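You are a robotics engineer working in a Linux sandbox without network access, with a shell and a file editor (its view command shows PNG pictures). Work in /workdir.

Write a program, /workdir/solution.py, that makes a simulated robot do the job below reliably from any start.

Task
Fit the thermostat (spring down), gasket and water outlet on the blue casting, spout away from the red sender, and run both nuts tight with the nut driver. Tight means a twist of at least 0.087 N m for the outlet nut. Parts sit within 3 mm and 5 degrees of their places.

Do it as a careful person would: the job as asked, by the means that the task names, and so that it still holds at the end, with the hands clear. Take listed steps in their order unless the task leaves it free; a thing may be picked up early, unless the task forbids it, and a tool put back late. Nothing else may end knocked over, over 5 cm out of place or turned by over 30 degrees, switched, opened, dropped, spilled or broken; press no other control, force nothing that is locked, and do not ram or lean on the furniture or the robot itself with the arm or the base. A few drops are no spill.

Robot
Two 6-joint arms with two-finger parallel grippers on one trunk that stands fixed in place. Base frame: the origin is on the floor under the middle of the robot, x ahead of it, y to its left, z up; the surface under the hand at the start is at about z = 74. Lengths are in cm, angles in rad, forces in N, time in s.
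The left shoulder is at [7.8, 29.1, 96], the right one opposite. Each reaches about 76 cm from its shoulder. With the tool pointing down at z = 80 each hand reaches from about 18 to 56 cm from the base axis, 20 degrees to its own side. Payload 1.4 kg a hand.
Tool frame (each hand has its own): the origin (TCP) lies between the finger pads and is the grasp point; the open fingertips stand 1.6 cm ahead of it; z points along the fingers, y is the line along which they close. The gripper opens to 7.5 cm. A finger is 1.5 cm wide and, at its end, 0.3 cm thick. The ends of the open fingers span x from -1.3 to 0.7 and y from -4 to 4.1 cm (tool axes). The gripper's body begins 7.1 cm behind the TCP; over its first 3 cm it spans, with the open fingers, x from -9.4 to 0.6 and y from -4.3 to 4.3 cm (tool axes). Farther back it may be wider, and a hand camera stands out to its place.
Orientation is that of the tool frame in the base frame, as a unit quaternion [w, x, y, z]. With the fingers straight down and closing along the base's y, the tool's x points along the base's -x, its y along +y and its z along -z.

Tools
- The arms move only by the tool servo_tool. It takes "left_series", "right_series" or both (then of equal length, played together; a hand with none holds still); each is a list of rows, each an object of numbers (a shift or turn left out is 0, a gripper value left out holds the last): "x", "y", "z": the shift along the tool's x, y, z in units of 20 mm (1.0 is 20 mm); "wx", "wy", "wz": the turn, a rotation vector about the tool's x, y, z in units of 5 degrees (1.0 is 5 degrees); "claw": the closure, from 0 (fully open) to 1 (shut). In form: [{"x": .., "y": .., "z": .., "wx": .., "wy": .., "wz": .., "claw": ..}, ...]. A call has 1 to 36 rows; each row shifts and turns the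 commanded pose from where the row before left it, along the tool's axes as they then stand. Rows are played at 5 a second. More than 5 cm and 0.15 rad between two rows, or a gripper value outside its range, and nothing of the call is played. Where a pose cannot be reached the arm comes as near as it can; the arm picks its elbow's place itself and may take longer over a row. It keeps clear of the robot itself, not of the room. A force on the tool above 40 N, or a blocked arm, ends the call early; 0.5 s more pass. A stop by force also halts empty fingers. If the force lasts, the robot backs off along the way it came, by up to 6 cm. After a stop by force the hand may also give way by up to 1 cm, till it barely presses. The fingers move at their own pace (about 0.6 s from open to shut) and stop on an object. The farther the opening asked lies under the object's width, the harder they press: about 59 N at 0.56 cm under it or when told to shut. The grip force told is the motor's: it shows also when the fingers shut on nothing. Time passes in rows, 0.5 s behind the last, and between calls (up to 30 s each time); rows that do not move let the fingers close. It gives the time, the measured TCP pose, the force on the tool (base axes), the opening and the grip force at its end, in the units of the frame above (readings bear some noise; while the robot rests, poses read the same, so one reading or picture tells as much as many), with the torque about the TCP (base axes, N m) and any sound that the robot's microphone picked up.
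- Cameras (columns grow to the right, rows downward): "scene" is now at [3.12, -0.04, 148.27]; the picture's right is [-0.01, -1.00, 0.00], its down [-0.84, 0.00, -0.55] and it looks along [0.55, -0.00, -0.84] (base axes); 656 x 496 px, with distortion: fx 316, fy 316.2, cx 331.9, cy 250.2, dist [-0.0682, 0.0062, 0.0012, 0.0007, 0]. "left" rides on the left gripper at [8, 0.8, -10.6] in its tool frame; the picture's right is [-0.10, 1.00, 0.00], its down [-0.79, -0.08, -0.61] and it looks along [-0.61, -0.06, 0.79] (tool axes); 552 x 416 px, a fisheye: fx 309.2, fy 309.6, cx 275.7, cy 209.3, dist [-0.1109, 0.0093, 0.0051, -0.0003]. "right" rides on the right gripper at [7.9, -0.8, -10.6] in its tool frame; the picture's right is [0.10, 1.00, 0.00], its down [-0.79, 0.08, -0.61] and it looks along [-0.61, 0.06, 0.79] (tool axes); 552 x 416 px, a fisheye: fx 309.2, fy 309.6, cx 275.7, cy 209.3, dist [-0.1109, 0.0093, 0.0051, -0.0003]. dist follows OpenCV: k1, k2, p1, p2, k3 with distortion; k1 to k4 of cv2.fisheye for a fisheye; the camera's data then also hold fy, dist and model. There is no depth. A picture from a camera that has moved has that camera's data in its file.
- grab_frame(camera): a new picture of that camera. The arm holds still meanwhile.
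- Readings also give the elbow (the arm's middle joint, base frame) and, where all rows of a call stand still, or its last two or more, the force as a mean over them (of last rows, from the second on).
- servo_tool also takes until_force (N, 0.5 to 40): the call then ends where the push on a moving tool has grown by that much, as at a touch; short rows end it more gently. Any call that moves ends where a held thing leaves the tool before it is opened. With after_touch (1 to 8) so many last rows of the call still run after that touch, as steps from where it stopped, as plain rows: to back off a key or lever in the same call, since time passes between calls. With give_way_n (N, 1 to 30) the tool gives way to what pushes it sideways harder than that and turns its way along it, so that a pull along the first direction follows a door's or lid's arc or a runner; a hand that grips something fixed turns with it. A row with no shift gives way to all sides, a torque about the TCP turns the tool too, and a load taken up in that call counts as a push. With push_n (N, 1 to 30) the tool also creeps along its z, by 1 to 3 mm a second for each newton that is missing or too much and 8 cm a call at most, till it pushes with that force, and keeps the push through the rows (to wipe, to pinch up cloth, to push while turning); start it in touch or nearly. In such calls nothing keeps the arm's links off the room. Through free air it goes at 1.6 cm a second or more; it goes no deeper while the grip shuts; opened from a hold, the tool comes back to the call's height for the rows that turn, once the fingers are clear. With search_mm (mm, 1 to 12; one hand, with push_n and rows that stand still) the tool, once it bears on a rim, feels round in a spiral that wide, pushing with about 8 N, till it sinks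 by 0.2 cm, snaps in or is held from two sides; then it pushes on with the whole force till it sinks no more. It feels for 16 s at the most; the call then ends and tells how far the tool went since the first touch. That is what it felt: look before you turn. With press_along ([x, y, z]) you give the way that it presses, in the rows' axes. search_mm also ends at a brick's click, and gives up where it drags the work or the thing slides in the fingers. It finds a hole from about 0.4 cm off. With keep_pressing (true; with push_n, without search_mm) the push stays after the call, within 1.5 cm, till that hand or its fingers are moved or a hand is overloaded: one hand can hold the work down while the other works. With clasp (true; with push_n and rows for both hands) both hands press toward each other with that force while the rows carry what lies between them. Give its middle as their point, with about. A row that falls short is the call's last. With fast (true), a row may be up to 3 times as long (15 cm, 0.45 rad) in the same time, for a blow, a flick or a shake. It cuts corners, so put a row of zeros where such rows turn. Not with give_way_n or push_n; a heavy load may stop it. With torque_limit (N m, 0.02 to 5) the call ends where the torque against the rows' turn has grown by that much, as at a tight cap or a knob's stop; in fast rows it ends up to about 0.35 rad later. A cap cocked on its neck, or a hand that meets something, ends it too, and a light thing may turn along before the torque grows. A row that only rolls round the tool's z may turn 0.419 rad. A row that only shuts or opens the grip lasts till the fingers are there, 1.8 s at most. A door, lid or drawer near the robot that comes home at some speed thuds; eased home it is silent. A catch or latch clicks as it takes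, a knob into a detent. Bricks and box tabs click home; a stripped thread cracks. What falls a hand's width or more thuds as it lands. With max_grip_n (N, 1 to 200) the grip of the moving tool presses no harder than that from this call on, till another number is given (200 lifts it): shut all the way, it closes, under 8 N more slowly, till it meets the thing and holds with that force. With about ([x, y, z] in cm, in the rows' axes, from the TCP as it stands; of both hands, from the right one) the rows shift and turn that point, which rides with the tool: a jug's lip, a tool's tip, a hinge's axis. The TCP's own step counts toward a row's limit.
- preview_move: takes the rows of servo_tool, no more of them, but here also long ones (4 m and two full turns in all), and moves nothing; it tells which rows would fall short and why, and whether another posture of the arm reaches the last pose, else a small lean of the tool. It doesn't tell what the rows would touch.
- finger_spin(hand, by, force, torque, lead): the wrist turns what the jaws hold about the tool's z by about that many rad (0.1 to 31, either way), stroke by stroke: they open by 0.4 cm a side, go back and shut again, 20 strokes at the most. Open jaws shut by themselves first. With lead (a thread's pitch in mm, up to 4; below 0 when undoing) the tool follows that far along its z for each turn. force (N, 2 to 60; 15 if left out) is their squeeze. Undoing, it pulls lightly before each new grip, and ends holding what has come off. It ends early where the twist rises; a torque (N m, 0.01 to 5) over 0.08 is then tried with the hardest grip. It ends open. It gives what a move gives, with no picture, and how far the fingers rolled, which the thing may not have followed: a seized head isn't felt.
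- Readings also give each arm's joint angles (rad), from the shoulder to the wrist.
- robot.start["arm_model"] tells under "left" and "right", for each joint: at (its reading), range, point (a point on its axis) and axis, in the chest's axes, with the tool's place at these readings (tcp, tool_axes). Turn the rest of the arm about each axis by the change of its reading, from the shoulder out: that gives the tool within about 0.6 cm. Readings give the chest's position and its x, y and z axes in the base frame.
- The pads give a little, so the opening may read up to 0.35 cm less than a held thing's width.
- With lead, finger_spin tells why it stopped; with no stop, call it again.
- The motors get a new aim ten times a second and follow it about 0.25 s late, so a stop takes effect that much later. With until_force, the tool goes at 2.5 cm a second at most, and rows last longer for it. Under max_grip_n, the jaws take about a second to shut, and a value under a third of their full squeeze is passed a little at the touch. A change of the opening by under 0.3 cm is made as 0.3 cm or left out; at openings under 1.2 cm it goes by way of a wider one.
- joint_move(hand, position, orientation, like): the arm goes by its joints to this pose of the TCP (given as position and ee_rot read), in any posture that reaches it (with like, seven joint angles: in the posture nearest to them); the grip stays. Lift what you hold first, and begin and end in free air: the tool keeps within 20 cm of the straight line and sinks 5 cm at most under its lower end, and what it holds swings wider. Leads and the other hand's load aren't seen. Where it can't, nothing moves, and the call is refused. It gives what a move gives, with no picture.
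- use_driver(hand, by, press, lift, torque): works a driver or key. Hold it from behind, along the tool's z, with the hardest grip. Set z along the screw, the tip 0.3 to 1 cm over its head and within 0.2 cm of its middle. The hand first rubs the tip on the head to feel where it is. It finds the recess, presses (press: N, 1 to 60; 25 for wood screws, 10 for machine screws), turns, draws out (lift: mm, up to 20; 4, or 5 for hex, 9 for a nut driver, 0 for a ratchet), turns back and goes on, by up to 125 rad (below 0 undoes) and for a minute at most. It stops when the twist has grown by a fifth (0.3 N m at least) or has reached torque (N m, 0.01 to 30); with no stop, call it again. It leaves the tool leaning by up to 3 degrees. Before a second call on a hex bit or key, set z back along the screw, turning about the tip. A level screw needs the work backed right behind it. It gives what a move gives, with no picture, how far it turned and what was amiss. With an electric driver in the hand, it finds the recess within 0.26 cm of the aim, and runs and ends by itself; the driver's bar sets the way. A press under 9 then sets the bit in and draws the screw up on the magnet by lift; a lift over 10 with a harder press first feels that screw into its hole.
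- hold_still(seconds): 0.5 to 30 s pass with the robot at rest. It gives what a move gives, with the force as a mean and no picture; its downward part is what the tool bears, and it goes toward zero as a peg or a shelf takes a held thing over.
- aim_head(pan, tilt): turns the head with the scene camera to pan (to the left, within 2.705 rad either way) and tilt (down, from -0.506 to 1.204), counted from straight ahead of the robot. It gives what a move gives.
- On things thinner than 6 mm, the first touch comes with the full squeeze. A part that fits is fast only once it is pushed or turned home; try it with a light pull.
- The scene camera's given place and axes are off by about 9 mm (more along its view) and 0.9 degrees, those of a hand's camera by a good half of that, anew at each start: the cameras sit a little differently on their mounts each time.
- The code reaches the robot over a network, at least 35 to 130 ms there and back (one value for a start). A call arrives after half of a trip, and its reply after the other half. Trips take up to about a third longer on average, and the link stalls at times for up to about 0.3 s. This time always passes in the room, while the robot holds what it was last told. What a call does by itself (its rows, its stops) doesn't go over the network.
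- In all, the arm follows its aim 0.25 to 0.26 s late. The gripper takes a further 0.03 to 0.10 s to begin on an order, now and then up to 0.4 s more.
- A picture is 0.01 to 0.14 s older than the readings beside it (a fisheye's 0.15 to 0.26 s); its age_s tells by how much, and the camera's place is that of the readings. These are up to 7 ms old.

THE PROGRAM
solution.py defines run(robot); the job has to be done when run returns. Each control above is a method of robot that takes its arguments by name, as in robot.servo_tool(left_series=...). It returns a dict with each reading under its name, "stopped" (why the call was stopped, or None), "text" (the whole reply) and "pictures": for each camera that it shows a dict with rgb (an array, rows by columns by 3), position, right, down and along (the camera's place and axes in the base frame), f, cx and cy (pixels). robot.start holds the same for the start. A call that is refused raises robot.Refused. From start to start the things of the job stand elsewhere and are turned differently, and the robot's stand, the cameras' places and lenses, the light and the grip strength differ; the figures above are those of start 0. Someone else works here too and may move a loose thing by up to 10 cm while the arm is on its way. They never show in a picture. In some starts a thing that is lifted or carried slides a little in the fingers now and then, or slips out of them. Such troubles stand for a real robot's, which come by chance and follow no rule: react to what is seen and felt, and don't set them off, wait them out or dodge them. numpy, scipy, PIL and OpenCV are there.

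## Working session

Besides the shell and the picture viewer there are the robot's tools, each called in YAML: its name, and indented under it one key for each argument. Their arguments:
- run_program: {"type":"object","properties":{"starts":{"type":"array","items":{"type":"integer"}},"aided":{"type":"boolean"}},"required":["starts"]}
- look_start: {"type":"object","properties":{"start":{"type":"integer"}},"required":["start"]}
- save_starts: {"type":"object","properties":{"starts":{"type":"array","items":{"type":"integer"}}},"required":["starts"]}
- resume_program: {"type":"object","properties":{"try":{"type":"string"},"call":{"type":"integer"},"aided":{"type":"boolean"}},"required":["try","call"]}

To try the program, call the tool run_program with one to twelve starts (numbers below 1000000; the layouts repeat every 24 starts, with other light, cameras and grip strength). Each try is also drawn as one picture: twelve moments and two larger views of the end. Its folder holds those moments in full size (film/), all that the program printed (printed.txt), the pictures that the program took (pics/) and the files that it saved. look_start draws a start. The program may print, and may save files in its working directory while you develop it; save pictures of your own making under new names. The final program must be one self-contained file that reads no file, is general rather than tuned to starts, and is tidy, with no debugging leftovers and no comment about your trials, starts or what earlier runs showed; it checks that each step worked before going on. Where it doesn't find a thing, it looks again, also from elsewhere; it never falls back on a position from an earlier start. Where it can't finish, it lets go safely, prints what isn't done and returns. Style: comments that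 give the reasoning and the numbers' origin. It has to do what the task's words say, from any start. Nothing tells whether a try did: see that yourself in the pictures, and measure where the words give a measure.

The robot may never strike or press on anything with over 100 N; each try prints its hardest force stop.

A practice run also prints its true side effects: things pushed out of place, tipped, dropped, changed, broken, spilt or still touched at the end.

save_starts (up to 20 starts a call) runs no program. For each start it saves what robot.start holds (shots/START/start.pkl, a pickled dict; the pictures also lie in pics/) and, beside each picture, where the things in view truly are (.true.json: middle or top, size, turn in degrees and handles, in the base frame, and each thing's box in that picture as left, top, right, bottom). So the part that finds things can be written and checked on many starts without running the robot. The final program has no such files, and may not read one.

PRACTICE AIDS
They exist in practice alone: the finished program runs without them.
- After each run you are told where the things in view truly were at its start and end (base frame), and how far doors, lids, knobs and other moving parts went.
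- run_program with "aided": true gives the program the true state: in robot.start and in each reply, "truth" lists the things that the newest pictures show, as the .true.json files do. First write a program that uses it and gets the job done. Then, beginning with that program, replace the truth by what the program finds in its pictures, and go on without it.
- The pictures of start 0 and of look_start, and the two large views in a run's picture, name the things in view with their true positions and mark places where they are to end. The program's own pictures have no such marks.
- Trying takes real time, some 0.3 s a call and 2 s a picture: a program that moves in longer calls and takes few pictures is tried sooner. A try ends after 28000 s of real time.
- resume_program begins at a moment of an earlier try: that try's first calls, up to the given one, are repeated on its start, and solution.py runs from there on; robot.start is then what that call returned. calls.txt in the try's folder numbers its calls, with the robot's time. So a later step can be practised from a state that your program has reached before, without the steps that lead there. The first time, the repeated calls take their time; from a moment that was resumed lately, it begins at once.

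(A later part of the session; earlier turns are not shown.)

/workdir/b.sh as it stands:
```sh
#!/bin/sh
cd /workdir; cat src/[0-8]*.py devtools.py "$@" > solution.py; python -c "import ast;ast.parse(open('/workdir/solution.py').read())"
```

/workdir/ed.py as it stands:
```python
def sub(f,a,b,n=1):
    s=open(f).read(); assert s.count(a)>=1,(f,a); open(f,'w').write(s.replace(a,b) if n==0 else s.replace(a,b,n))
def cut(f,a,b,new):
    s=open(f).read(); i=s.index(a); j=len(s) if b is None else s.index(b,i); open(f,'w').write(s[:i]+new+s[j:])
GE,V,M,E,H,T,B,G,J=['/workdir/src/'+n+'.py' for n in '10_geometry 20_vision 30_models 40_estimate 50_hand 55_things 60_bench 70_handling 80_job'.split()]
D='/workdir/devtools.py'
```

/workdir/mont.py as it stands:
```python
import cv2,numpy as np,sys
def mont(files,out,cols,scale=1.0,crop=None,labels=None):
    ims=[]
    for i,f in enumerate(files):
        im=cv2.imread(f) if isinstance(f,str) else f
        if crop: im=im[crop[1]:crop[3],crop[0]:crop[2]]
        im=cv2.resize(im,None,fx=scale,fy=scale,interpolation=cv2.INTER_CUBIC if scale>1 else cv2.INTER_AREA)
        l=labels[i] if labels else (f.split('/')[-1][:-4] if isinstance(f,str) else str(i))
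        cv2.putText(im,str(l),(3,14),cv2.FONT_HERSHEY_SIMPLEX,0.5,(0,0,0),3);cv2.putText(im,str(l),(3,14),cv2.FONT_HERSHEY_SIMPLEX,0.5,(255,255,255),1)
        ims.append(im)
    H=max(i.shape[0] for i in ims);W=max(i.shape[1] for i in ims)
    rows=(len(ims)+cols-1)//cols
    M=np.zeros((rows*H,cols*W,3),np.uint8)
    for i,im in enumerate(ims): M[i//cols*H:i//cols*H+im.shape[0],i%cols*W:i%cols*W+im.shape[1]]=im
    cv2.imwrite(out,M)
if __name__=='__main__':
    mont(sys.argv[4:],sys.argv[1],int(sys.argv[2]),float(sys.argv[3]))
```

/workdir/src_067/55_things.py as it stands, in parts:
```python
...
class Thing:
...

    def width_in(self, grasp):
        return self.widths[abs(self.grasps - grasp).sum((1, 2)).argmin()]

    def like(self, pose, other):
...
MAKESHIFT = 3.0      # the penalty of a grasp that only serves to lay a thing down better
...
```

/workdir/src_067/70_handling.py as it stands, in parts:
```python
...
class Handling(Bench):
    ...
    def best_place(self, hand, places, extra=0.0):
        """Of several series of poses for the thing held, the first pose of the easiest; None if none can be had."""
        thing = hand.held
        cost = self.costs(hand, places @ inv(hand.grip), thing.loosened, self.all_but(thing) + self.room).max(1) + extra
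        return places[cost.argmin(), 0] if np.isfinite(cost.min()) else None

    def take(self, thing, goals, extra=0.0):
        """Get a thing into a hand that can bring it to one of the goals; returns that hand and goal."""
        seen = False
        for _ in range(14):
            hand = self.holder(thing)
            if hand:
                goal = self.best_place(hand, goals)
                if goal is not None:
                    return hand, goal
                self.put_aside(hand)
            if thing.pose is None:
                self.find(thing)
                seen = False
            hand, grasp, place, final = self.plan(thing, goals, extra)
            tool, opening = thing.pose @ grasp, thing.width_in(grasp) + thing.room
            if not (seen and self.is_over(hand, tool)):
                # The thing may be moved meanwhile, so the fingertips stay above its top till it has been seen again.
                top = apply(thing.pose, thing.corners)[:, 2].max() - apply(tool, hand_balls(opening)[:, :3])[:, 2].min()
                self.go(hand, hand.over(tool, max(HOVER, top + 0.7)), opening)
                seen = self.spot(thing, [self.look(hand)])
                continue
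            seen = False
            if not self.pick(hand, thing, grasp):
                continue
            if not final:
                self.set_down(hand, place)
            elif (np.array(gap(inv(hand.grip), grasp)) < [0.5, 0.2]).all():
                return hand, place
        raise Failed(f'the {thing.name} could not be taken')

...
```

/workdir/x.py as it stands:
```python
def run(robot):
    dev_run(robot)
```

run_program:
  starts: [124,125,126,127,128,129,130,131,132,133,134,135]

```text
start 124: the program ran to its end; ended at 1370 s after 502 calls; force stops 0; side effects: none; picture: runs/067_start124/film.png
truly, at the start (base frame, cm): brass wax thermostat middle [40.5, 35.3, 75.9], turned 43.0 degrees; outlet gasket middle [61.0, 34.0, 76.4], turned -90.0 degrees; water outlet middle [56.5, -6.5, 79.2], turned -19.0 degrees; outlet nut middle [43.5, 25.6, 74.5], turned 90.0 degrees; stubby nut driver middle [51.0, -17.0, 80.4], turned -90.0 degrees; water jacket casting middle [53.7, 13.0, 79.0], turned -90.0 degrees; thermostat parts board middle [59.5, 12.0, 76.2], turned -90.0 degrees
truly, at the end (base frame, cm): outlet gasket middle [54.5, 11.9, 81.1], turned -90.0 degrees; water outlet middle [55.9, 12.1, 84.9], turned -90.0 degrees; outlet nut middle [54.6, 7.4, 82.3], turned -12.0 degrees; stubby nut driver middle [51.0, -17.0, 80.4], turned -67.0 degrees
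Trying again, since the nut has slid in the fingers.
Trying again, since a nut does not catch on its stud.
Trying again, since the nut has slid in the fingers.
Trying again, since the nut can't be made out in the hand.
Trying again, since the nut can't be made out in the hand.
Trying again, since the nut can't be made out in the hand.
The thermostat, gasket and outlet are fitted, both nuts are tight, and the nut driver is in its holder.

start 125: the program ran to its end; ended at 1129 s after 396 calls; force stops 0; side effects: none; picture: runs/067_start125/film.png
truly, at the start (base frame, cm): brass wax thermostat middle [37.2, 9.3, 75.8], turned 2.0 degrees; outlet gasket middle [56.0, 29.0, 76.4], turned -90.0 degrees; water outlet middle [63.4, 7.9, 79.2], turned 174.0 degrees; outlet nut middle [40.0, 18.3, 75.9], turned -30.0 degrees; outlet nut middle [39.8, -1.1, 75.9], turned 134.0 degrees; stubby nut driver middle [46.0, -22.0, 80.4], turned -90.0 degrees; water jacket casting middle [48.7, 8.0, 79.0], turned -90.0 degrees; thermostat parts board middle [54.5, 7.0, 76.2], turned -90.0 degrees
truly, at the end (base frame, cm): outlet gasket middle [49.6, 7.0, 81.1], turned -91.0 degrees; water outlet middle [50.9, 7.1, 84.9], turned -90.0 degrees; outlet nut middle [49.5, 2.4, 82.3], turned -112.0 degrees; outlet nut middle [49.6, 11.6, 82.3], turned 81.0 degrees; stubby nut driver middle [46.1, -22.0, 80.4], turned 165.0 degrees
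Trying again, since the nut driver has slid in the fingers.
The thermostat, gasket and outlet are fitted, both nuts are tight, and the nut driver is in its holder.

start 126: the program ran to its end; ended at 1118 s after 395 calls; force stops 0; side effects: none; picture: runs/067_start126/film.png
truly, at the start (base frame, cm): brass wax thermostat middle [44.2, 27.1, 77.3], turned 158.0 degrees; outlet gasket middle [56.0, 24.0, 76.4], turned -90.0 degrees; water outlet middle [60.3, -18.6, 79.2], turned -134.0 degrees; outlet nut middle [41.9, -22.1, 75.9], turned -3.0 degrees; outlet nut middle [40.0, 6.3, 75.9], turned 93.0 degrees; stubby nut driver middle [46.0, -27.0, 80.4], turned -90.0 degrees; water jacket casting middle [48.7, 3.0, 79.0], turned -90.0 degrees; thermostat parts board middle [54.5, 2.0, 76.2], turned -90.0 degrees
truly, at the end (base frame, cm): outlet gasket middle [49.4, 2.0, 81.1], turned -91.0 degrees; water outlet middle [50.8, 2.0, 84.9], turned -90.0 degrees; outlet nut middle [49.5, -2.6, 82.3], turned -15.0 degrees; outlet nut middle [49.5, 6.6, 82.3], turned 105.0 degrees; stubby nut driver middle [46.0, -27.0, 80.4], turned -88.0 degrees
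The thermostat, gasket and outlet are fitted, both nuts are tight, and the nut driver is in its holder.

start 127: the program ran to its end; ended at 1161 s after 424 calls; force stops 0; side effects: none; picture: runs/067_start127/film.png
truly, at the start (base frame, cm): brass wax thermostat middle [45.9, 21.0, 77.3], turned -142.0 degrees; outlet gasket middle [56.0, 14.0, 76.4], turned -90.0 degrees; water outlet middle [60.8, -28.5, 79.2], turned -46.0 degrees; outlet nut middle [36.6, -1.5, 74.4], turned 73.0 degrees; outlet nut middle [39.8, -18.2, 75.9], turned 36.0 degrees; stubby nut driver middle [46.0, -37.0, 80.4], turned -90.0 degrees; water jacket casting middle [48.6, -7.0, 79.0], turned -90.0 degrees; thermostat parts board middle [54.5, -8.0, 76.2], turned -90.0 degrees
truly, at the end (base frame, cm): brass wax thermostat middle [49.5, -8.1, 80.1], turned 147.0 degrees; outlet gasket middle [49.4, -8.0, 81.1], turned -90.0 degrees; water outlet middle [50.8, -8.0, 84.9], turned -90.0 degrees; outlet nut middle [49.5, -3.4, 82.3], turned 37.0 degrees; outlet nut middle [49.5, -12.6, 82.3], turned 26.0 degrees; stubby nut driver middle [46.1, -37.0, 80.4], turned -100.0 degrees
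Trying again, since the left arm was stopped: stopped in row 10 (left hand): the held thing left the tool; the commanded pose is now the measured one.
The thermostat, gasket and outlet are fitted, both nuts are tight, and the nut driver is in its holder.

start 128: the program ran to its end; ended at 1288 s after 467 calls; force stops 0; side effects: none; picture: runs/067_start128/film.png
truly, at the start (base frame, cm): brass wax thermostat middle [36.3, 25.8, 75.8], turned -45.0 degrees; outlet gasket middle [56.0, 29.0, 76.4], turned -90.0 degrees; water outlet middle [60.5, -11.4, 79.2], turned 87.0 degrees; outlet nut middle [42.3, -16.6, 75.9], turned -29.0 degrees; outlet nut middle [35.6, 15.7, 74.4], turned 137.0 degrees; water jacket casting middle [48.7, 8.0, 79.0], turned -90.0 degrees; stubby nut driver middle [46.0, -22.0, 80.4], turned -90.0 degrees; thermostat parts board middle [54.5, 7.0, 76.2], turned -90.0 degrees
truly, at the end (base frame, cm): outlet gasket middle [49.6, 7.0, 81.1], turned 89.0 degrees; water outlet middle [50.8, 7.1, 84.9], turned -91.0 degrees; outlet nut middle [49.5, 2.4, 82.3], turned -23.0 degrees; stubby nut driver middle [46.0, -22.0, 80.4], turned -142.0 degrees
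Trying again, since the left arm was stopped: stopped in row 7 (left hand): the held thing left the tool; the commanded pose is now the measured one.
Trying again, since the nut driver has slid in the fingers.
The thermostat, gasket and outlet are fitted, both nuts are tight, and the nut driver is in its holder.

start 129: the program ran to its end; ended at 1399 s after 507 calls; force stops 0; side effects: none; picture: runs/067_start129/film.png
truly, at the start (base frame, cm): brass wax thermostat middle [38.1, 8.2, 75.8], turned -93.0 degrees; outlet gasket middle [56.0, 24.0, 76.4], turned -90.0 degrees; water outlet middle [57.7, -15.4, 79.2], turned 66.0 degrees; outlet nut middle [39.0, -16.4, 74.5], turned 95.0 degrees; outlet nut middle [35.6, -11.1, 74.4], turned -144.0 degrees; stubby nut driver middle [46.0, -27.0, 80.4], turned -90.0 degrees; water jacket casting middle [48.7, 3.0, 79.0], turned -90.0 degrees; thermostat parts board middle [54.5, 2.0, 76.2], turned -90.0 degrees
truly, at the end (base frame, cm): outlet gasket middle [49.5, 2.0, 81.1], turned -90.0 degrees; water outlet middle [50.8, 2.0, 84.9], turned -90.0 degrees; outlet nut middle [49.5, -2.6, 82.3], turned 97.0 degrees; outlet nut middle [49.5, 6.6, 82.3], turned 139.0 degrees; stubby nut driver middle [46.0, -27.0, 80.4], turned 152.0 degrees
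Trying again, since the right arm was stopped: stopped in row 5 (right hand): the held thing left the tool; the commanded pose is now the measured one.
Trying again, since the right arm was stopped: stopped in row 2 (right hand): the held thing left the tool; the commanded pose is now the measured one.
The thermostat, gasket and outlet are fitted, both nuts are tight, and the nut driver is in its holder.

start 130: the program ran to its end; ended at 1260 s after 439 calls; force stops 0; side effects: none; picture: runs/067_start130/film.png
truly, at the start (base frame, cm): brass wax thermostat middle [45.0, 31.4, 77.3], turned 119.0 degrees; outlet gasket middle [56.0, 29.0, 76.4], turned -90.0 degrees; water outlet middle [58.2, -11.4, 79.2], turned -118.0 degrees; outlet nut middle [35.8, -9.9, 74.4], turned -171.0 degrees; outlet nut middle [41.2, -5.0, 75.9], turned -2.0 degrees; water jacket casting middle [48.7, 8.0, 79.0], turned -90.0 degrees; stubby nut driver middle [46.0, -22.0, 80.4], turned -90.0 degrees; thermostat parts board middle [54.5, 7.0, 76.2], turned -90.0 degrees
truly, at the end (base frame, cm): outlet gasket middle [49.4, 7.0, 81.1], turned -91.0 degrees; water outlet middle [50.8, 7.0, 84.9], turned -90.0 degrees; outlet nut middle [49.6, 11.6, 82.3], turned -161.0 degrees; outlet nut middle [49.5, 2.4, 82.3], turned -21.0 degrees; stubby nut driver middle [45.9, -22.0, 80.4], turned -138.0 degrees
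The thermostat, gasket and outlet are fitted, both nuts are tight, and the nut driver is in its holder.

start 131: the program ran to its end; ended at 1099 s after 385 calls; force stops 0; side effects: none; picture: runs/067_start131/film.png
truly, at the start (base frame, cm): brass wax thermostat middle [38.1, -18.9, 75.8], turned -176.0 degrees; outlet gasket middle [56.0, 14.0, 76.4], turned -90.0 degrees; water outlet middle [51.0, -26.7, 79.2], turned 153.0 degrees; outlet nut middle [40.4, -35.9, 75.9], turned -81.0 degrees; outlet nut middle [40.7, -28.6, 75.9], turned -26.0 degrees; stubby nut driver middle [46.0, -37.0, 80.4], turned -90.0 degrees; water jacket casting middle [48.6, -7.0, 79.0], turned -90.0 degrees; thermostat parts board middle [54.5, -8.0, 76.2], turned -90.0 degrees
truly, at the end (base frame, cm): brass wax thermostat middle [49.6, -8.0, 80.1], turned -161.0 degrees; outlet gasket middle [49.5, -8.0, 81.1], turned -90.0 degrees; water outlet middle [50.8, -8.0, 84.9], turned -90.0 degrees; outlet nut middle [49.5, -3.4, 82.3], turned -85.0 degrees; outlet nut middle [49.5, -12.6, 82.3], turned -34.0 degrees; stubby nut driver middle [46.0, -37.0, 80.4], turned -99.0 degrees
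The thermostat, gasket and outlet are fitted, both nuts are tight, and the nut driver is in its holder.

start 132: the program ran to its end; ended at 1168 s after 420 calls; force stops 0; side effects: none; picture: runs/067_start132/film.png
truly, at the start (base frame, cm): brass wax thermostat middle [35.2, 6.4, 75.8], turned -57.0 degrees; outlet gasket middle [56.0, 24.0, 76.4], turned -90.0 degrees; water outlet middle [54.7, -16.5, 79.2], turned 143.0 degrees; outlet nut middle [37.7, -6.9, 74.4], turned 80.0 degrees; outlet nut middle [37.0, -21.2, 74.4], turned -21.0 degrees; stubby nut driver middle [46.0, -27.0, 80.4], turned -90.0 degrees; water jacket casting middle [48.7, 3.0, 79.0], turned -90.0 degrees; thermostat parts board middle [54.5, 2.0, 76.2], turned -90.0 degrees
truly, at the end (base frame, cm): outlet gasket middle [49.5, 2.1, 81.1], turned -90.0 degrees; water outlet middle [51.0, 2.0, 84.9], turned -90.0 degrees; outlet nut middle [49.5, 6.6, 82.3], turned 47.0 degrees; outlet nut middle [49.5, -2.6, 82.3], turned -19.0 degrees; stubby nut driver middle [46.0, -27.0, 80.4], turned -91.0 degrees
Trying again, since the nut driver has slid in the fingers.
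The thermostat, gasket and outlet are fitted, both nuts are tight, and the nut driver is in its holder.

start 133: the program ran to its end; ended at 1176 s after 404 calls; force stops 0; side effects: none; picture: runs/067_start133/film.png
truly, at the start (base frame, cm): brass wax thermostat middle [37.0, 17.2, 75.8], turned 142.0 degrees; outlet gasket middle [56.0, 24.0, 76.4], turned -90.0 degrees; water outlet middle [56.4, -18.0, 79.2], turned -90.0 degrees; outlet nut middle [35.7, -16.5, 74.4], turned -121.0 degrees; outlet nut middle [37.5, -6.1, 74.4], turned -31.0 degrees; stubby nut driver middle [46.0, -27.0, 80.4], turned -90.0 degrees; water jacket casting middle [48.7, 3.0, 79.0], turned -90.0 degrees; thermostat parts board middle [54.5, 2.0, 76.2], turned -90.0 degrees
truly, at the end (base frame, cm): outlet gasket middle [49.4, 2.0, 81.1], turned -90.0 degrees; water outlet middle [50.8, 2.0, 84.9], turned -90.0 degrees; outlet nut middle [49.5, 6.6, 82.3], turned -134.0 degrees; outlet nut middle [49.5, -2.6, 82.3], turned -62.0 degrees; stubby nut driver middle [46.0, -27.0, 80.4], turned -144.0 degrees
The thermostat, gasket and outlet are fitted, both nuts are tight, and the nut driver is in its holder.

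start 134: the program ran to its end; ended at 1180 s after 414 calls; force stops 0; side effects: none; picture: runs/067_start134/film.png
truly, at the start (base frame, cm): brass wax thermostat middle [36.5, 19.9, 75.8], turned -121.0 degrees; outlet gasket middle [56.0, 24.0, 76.4], turned -90.0 degrees; water outlet middle [62.3, -13.1, 79.2], turned 164.0 degrees; outlet nut middle [37.7, 5.5, 74.4], turned 88.0 degrees; outlet nut middle [41.8, -23.9, 75.9], turned 62.0 degrees; stubby nut driver middle [46.0, -27.0, 80.4], turned -90.0 degrees; water jacket casting middle [48.7, 3.0, 79.0], turned -90.0 degrees; thermostat parts board middle [54.5, 2.0, 76.2], turned -90.0 degrees
truly, at the end (base frame, cm): outlet gasket middle [49.5, 2.0, 81.1], turned -90.0 degrees; water outlet middle [50.7, 2.0, 84.9], turned -90.0 degrees; outlet nut middle [49.5, 6.6, 82.3], turned 44.0 degrees; outlet nut middle [49.4, -2.6, 82.3], turned 80.0 degrees; stubby nut driver middle [46.0, -27.0, 80.4], turned -136.0 degrees
The thermostat, gasket and outlet are fitted, both nuts are tight, and the nut driver is in its holder.

start 135: the program ran to its end; ended at 1264 s after 464 calls; force stops 0; side effects: none; picture: runs/067_start135/film.png
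truly, at the start (base frame, cm): brass wax thermostat middle [43.3, 31.3, 77.3], turned -140.0 degrees; outlet gasket middle [56.0, 29.0, 76.4], turned -90.0 degrees; water outlet middle [61.0, -10.5, 79.2], turned 116.0 degrees; outlet nut middle [37.7, -17.9, 74.4], turned -141.0 degrees; outlet nut middle [47.6, -16.7, 75.9], turned -54.0 degrees; water jacket casting middle [48.7, 8.0, 79.0], turned -90.0 degrees; stubby nut driver middle [46.0, -22.0, 80.4], turned -90.0 degrees; thermostat parts board middle [54.5, 7.0, 76.2], turned -90.0 degrees
truly, at the end (base frame, cm): outlet gasket middle [49.6, 6.9, 81.1], turned -90.0 degrees; water outlet middle [50.9, 6.9, 84.9], turned -90.0 degrees; outlet nut middle [49.5, 2.4, 82.3], turned 36.0 degrees; stubby nut driver middle [46.0, -22.0, 80.4], turned -78.0 degrees
Trying again, since the left arm was stopped: stopped in row 4 (left hand): the held thing left the tool; the commanded pose is now the measured one.
Trying again, since the nut driver has slid in the fingers.
The thermostat, gasket and outlet are fitted, both nuts are tight, and the nut driver is in its holder.
```

```bash
cd /workdir; cat > t_v.py <<'E'
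import sys,glob,os,cv2
from mont import mont
ims=[];labs=[]
for s in sys.argv[1:]:
    R=glob.glob('runs/%s'%s)[0]
    calls=[(int(l.split()[0]),float(l.split()[1])) for l in open(R+'/calls.txt') if 'grab_frame' in l]
    files=[f for f in sorted(glob.glob(R+'/pics/*.png'),key=lambda s:int(os.path.basename(s).split('_')[0])) if '/000_' not in f]
    long=[i for i in range(1,len(calls)) if calls[i][1]-calls[i-1][1]>150]
    print(s,len(calls),len(files),[(calls[i],os.path.basename(files[i])) for i in long])
    for i in long:
        for k in (2,):
            ims.append(cv2.imread(files[i+k])[::-1,::-1][150:416,100:450].copy()); labs.append('%s call %d'%(s[-3:],calls[i+k][0]))
mont([ims[i] for i in list(range(0,len(ims),2))+list(range(1,len(ims),2))],'m.png',len(ims)//2,1.5,labels=labs[::2]+labs[1::2])
E
python t_v.py 067_start124 067_start128 067_start135
```

```text
067_start124 94 94 [((376, 946.4), '426_left.png'), ((480, 1315.1), '537_left.png')]
067_start128 79 79 [((342, 874.1), '390_left.png'), ((444, 1233.5), '498_left.png')]
067_start135 82 82 [((339, 851.8), '388_left.png'), ((441, 1210.0), '496_left.png')]
```

View /workdir/m.png

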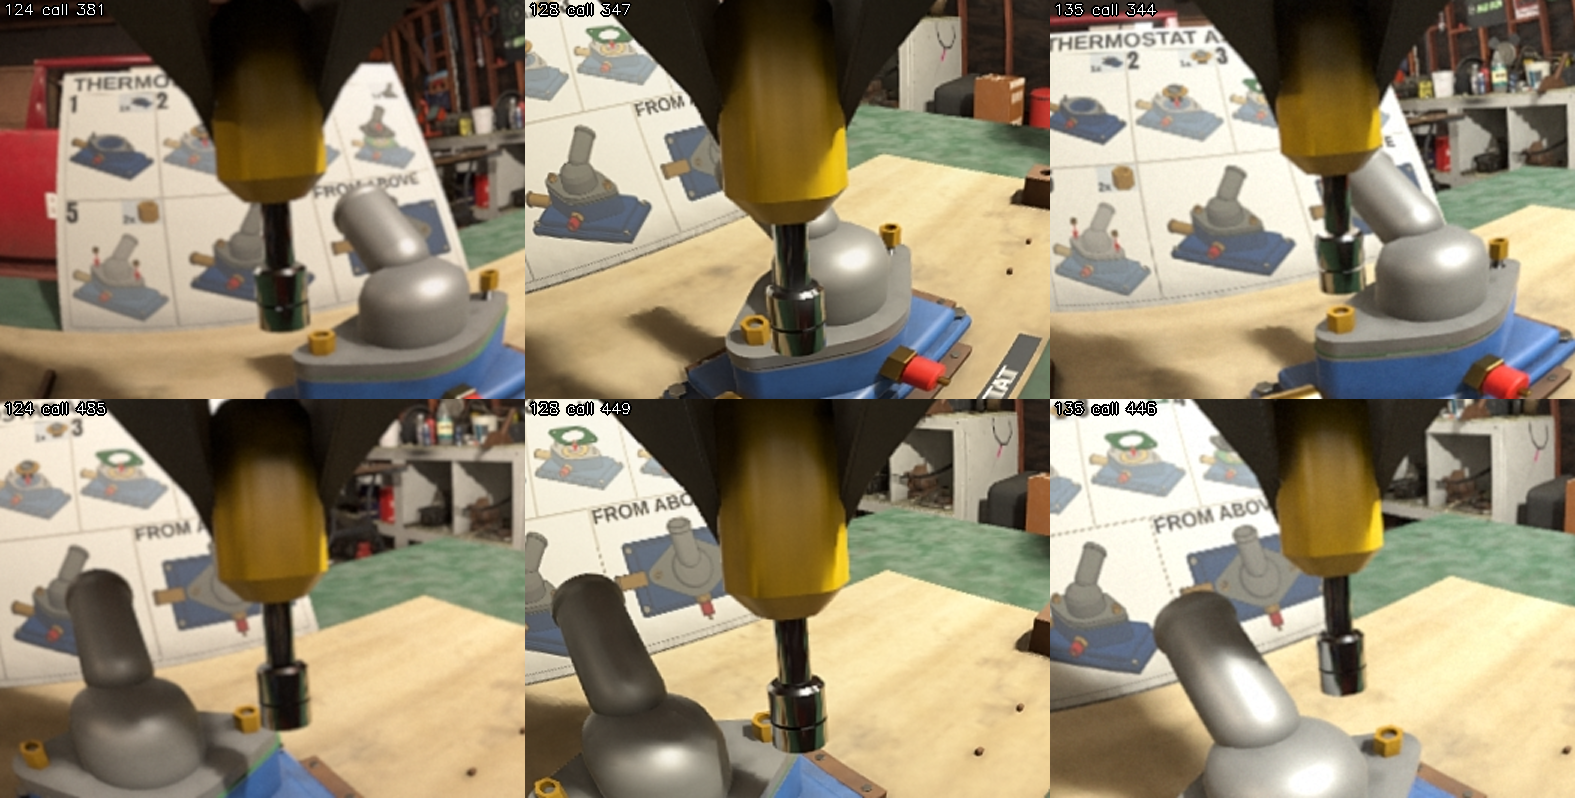

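```bash
cd /workdir && for s in 113 119 112; do echo "--- $s"; grep -v "TEXT\|look jump" runs/066_start$s/log.txt | sed -n '/== 6/,$p' | cut -c1-170 | tail -n +6 | head -22; done
```

```text
--- 113
[412]  drive 73 [0.09 0.1  0.12 0.08 0.08 0.08 0.08 0.07 0.06 0.11 0.13 0.46] open 2.7 2.73 2.74
[416]  lifted [ 0.9  -3.98  3.88] y-2 t2.4 F [-0.1  0.4 -3.2]
  FAIL the nut driver has slid in the fingers
[417]   held [ 1.58 -3.64  0.92] y-3 t8.1 m 0.47 0.49 0.89 dg [ 0.81  0.04 -2.81] F [-0.1  0.4 -3.2] 
[421]  lifted [ 2.66 -3.01  3.77] y-5 t9.8 F [-1.4  0.1 -3.6]
[423]  see_nut [ 0.   -4.6   1.53] y4 t0.0 
== 7 putting the nut driver back call 423 t=1149 real 3804
[425]   held [ -3.56 -28.88   0.51] y-1 t14.6 m 0.85 0.85 dg [0.   0.03 0.  ] F [ 0.1 -0.2  2. ] 
[427]   held [ -3.41 -28.86  -1.54] y-0 t15.0 m 0.82 0.83 dg [-0.01  0.01 -0.  ] F [-0.7  0.7  1.2] 
[433]   held [ -3.57 -29.03  -3.84] y-0 t0.2 m 0.85 0.83 dg [-0.04 -0.04  0.02] F [2.7 0.4 0.5] 
[433]  hook_in True
[435]   held [ -3.65 -28.95  -5.4 ] y-0 t0.7 m 0.84 0.83 dg [-0.07  0.06  0.01] F [0.9 1.1 1.9] 
[439]  check nut driver [ -3.63 -28.99  -5.57] y0 t1.2 m 0.88 
real 3910 cpu 108 {'cpu_costs': 10, 'cpu_travel': 2, 'cpu_look': 37, 'cpu_spot': 19, 'cpu_plan': 13, 'cpu_lift': 0, 'cpu_pick': 13, 'cpu_rub': 1, 'cpu_hook_in': 8, 'cpu_s
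--- 119
[424]  drive 74 [0.05 0.11 0.12 0.09 0.13 0.03 0.14 0.05 0.07 0.11 0.29 0.7 ] open 2.74 2.83 2.86
[428]  lifted [ 1.25 -4.02  3.85] y39 t1.5 F [ 0.2  0.  -4.2]
  FAIL the nut driver has slid in the fingers
[429]   held [ 1.04 -4.18  2.79] y40 t3.5 m 0.50 0.53 0.85 dg [-0.16 -0.02 -0.9 ] F [ 0.2  0.  -4.2] 
[433]  lifted [ 2.03 -3.63  5.64] y38 t2.2 F [ 0.7  0.  -2.9]
[435]  see_nut [ 0.   -4.6   1.36] y53 t0.0 
== 7 putting the nut driver back call 435 t=1179 real 3853
[437]   held [ -3.72 -28.84  -0.67] y-0 t12.3 m 0.54 0.53 0.88 dg [-0.29  0.11 -0.68] F [0.1 1.2 2.4] 
[439]   held [ -3.4  -28.95  -1.66] y-0 t14.6 m 0.81 0.83 dg [-0.07  0.    0.02] F [-1.  -0.7  2. ] 
[445]   held [ -3.67 -28.97  -3.79] y-0 t0.4 m 0.86 0.85 dg [-0.05 -0.   -0.02] F [-0.2  0.7  2.5] 
[445]  hook_in True
[447]   held [ -3.54 -28.98  -5.49] y-0 t0.4 m 0.88 0.88 dg [ 0.06 -0.   -0.01] F [-7.5  1.2  7. ] 
[451]  check nut driver [ -3.49 -28.9   -5.54] y-4 t1.5 m 0.78 
real 3951 cpu 110 {'cpu_costs': 12, 'cpu_travel': 2, 'cpu_look': 36, 'cpu_spot': 20, 'cpu_plan': 15, 'cpu_lift': 0, 'cpu_pick': 12, 'cpu_rub': 0, 'cpu_hook_in': 9, 'cpu_s
--- 112
[377]  drive 73 [0.08 0.05 0.07 0.09 0.05 0.03 0.08 0.03 0.08 0.07 0.1  0.35] open 2.71 2.73 2.73
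[381]  lifted [ 0.71 -4.07  3.88] y-3 t2.3 F [-1.  -0.8 -4.5]
[382]   held [ 0.67 -4.    3.85] y-2 t1.7 m 0.97 0.97 dg [ 0.1  -0.01  0.04] F [-1.  -0.8 -4.5] 
[384]  see_nut [ 0.   -4.6   1.39] y8 t0.0 
== 7 putting the nut driver back call 384 t=1123 real 3835
[386]   held [ -3.38 -28.91   0.22] y-0 t14.7 m 0.91 0.90 dg [-0.    0.01  0.01] F [-0.1  0.9  2.1] 
[388]   held [ -3.43 -28.97  -1.6 ] y-0 t14.8 m 0.89 0.91 dg [-0.06  0.01  0.  ] F [-0.2  0.2  2.9] 
[394]   held [ -3.48 -28.99  -3.71] y-0 t0.4 m 0.94 0.97 dg [ 0.07  0.04 -0.01] F [-0.4 -0.7  1.9] 
[394]  hook_in True
[396]   held [ -3.47 -28.99  -5.53] y-0 t0.3 m 0.90 0.89 dg [ 0.03 -0.02 -0.01] F [1.1 0.7 3. ] 
[400]  check nut driver [ -3.54 -28.95  -5.59] y-1 t1.0 m 0.87 
real 3977 cpu 94 {'cpu_costs': 4, 'cpu_travel': 2, 'cpu_look': 33, 'cpu_spot': 16, 'cpu_plan': 7, 'cpu_lift': 0, 'cpu_pick': 9, 'cpu_rub': 1, 'cpu_hook_in': 7, 'cpu_see_n
```

```bash
cd /workdir && cat > t_v2.py <<'E'
import sys,glob,os,cv2
from mont import mont
R='runs/'+sys.argv[1]; a,b=int(sys.argv[2]),int(sys.argv[3])
calls=[(int(l.split()[0]),float(l.split()[1])) for l in open(R+'/calls.txt') if 'grab_frame' in l]
files=[f for f in sorted(glob.glob(R+'/pics/*.png'),key=lambda s:int(os.path.basename(s).split('_')[0])) if '/000_' not in f]
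sel=[(c,f) for c,f in zip(calls,files) if a<=c[0]<=b]
print([c[0] for c in calls])
mont([cv2.imread(f)[::-1,::-1][150:320,170:380].copy() for c,f in sel],'m.png',8,1.0,labels=['%d %s'%(c[0],f.split('_')[-1][0]) for c,f in sel])
E
python t_v2.py 067_start124 90 290
```

```text
[4, 6, 8, 10, 13, 15, 17, 20, 22, 30, 32, 34, 38, 43, 45, 47, 52, 56, 58, 60, 68, 70, 72, 76, 82, 85, 87, 95, 97, 99, 104, 108, 111, 113, 121, 123, 125, 132, 134, 136, 142, 144, 149, 151, 157, 159, 164, 166, 172, 174, 179, 183, 188, 190, 195, 197, 203, 207, 212, 217, 222, 224, 229, 231, 236, 241, 243, 245, 253, 255, 257, 262, 267, 269, 271, 280, 282, 284, 290, 376, 379, 381, 383, 385, 387, 393, 480, 483, 485, 487, 489, 495, 497, 501]
```

View /workdir/m.png

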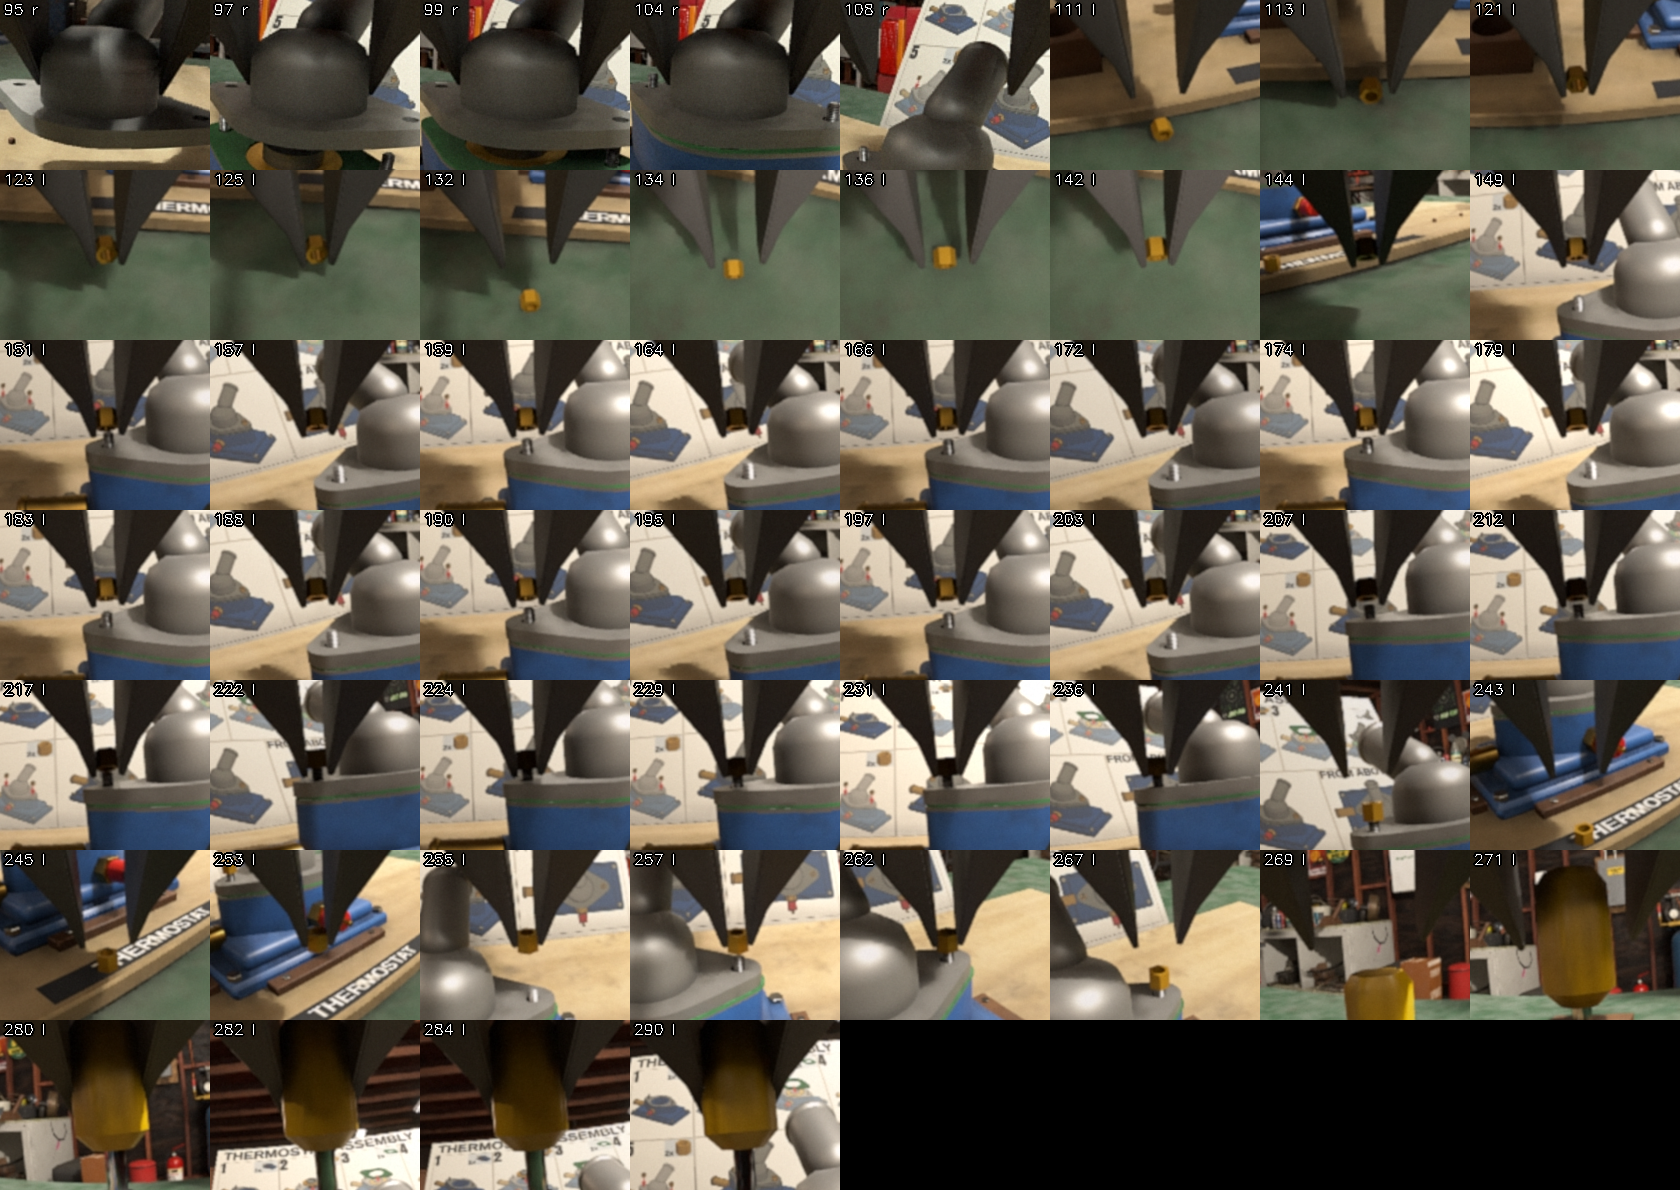

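```bash
cd /workdir && cat > e1.py <<'E'
from ed import *
sub(T,'''    def width_in(self, grasp):
        return self.widths[abs(self.grasps - grasp).sum((1, 2)).argmin()]
''','''    def index(self, grasp):
        return abs(self.grasps - grasp).sum((1, 2)).argmin()

    def width_in(self, grasp):
        return self.widths[self.index(grasp)]
''')
sub(G,'''                goal = self.best_place(hand, goals)
                if goal is not None:
''','''                goal = self.best_place(hand, goals)
                if goal is not None and thing.penalty[thing.index(hand.grasp)] < MAKESHIFT:
''')
E
python e1.py && ./b.sh x.py && python -c "import solution"
```

```text
(no output)
```

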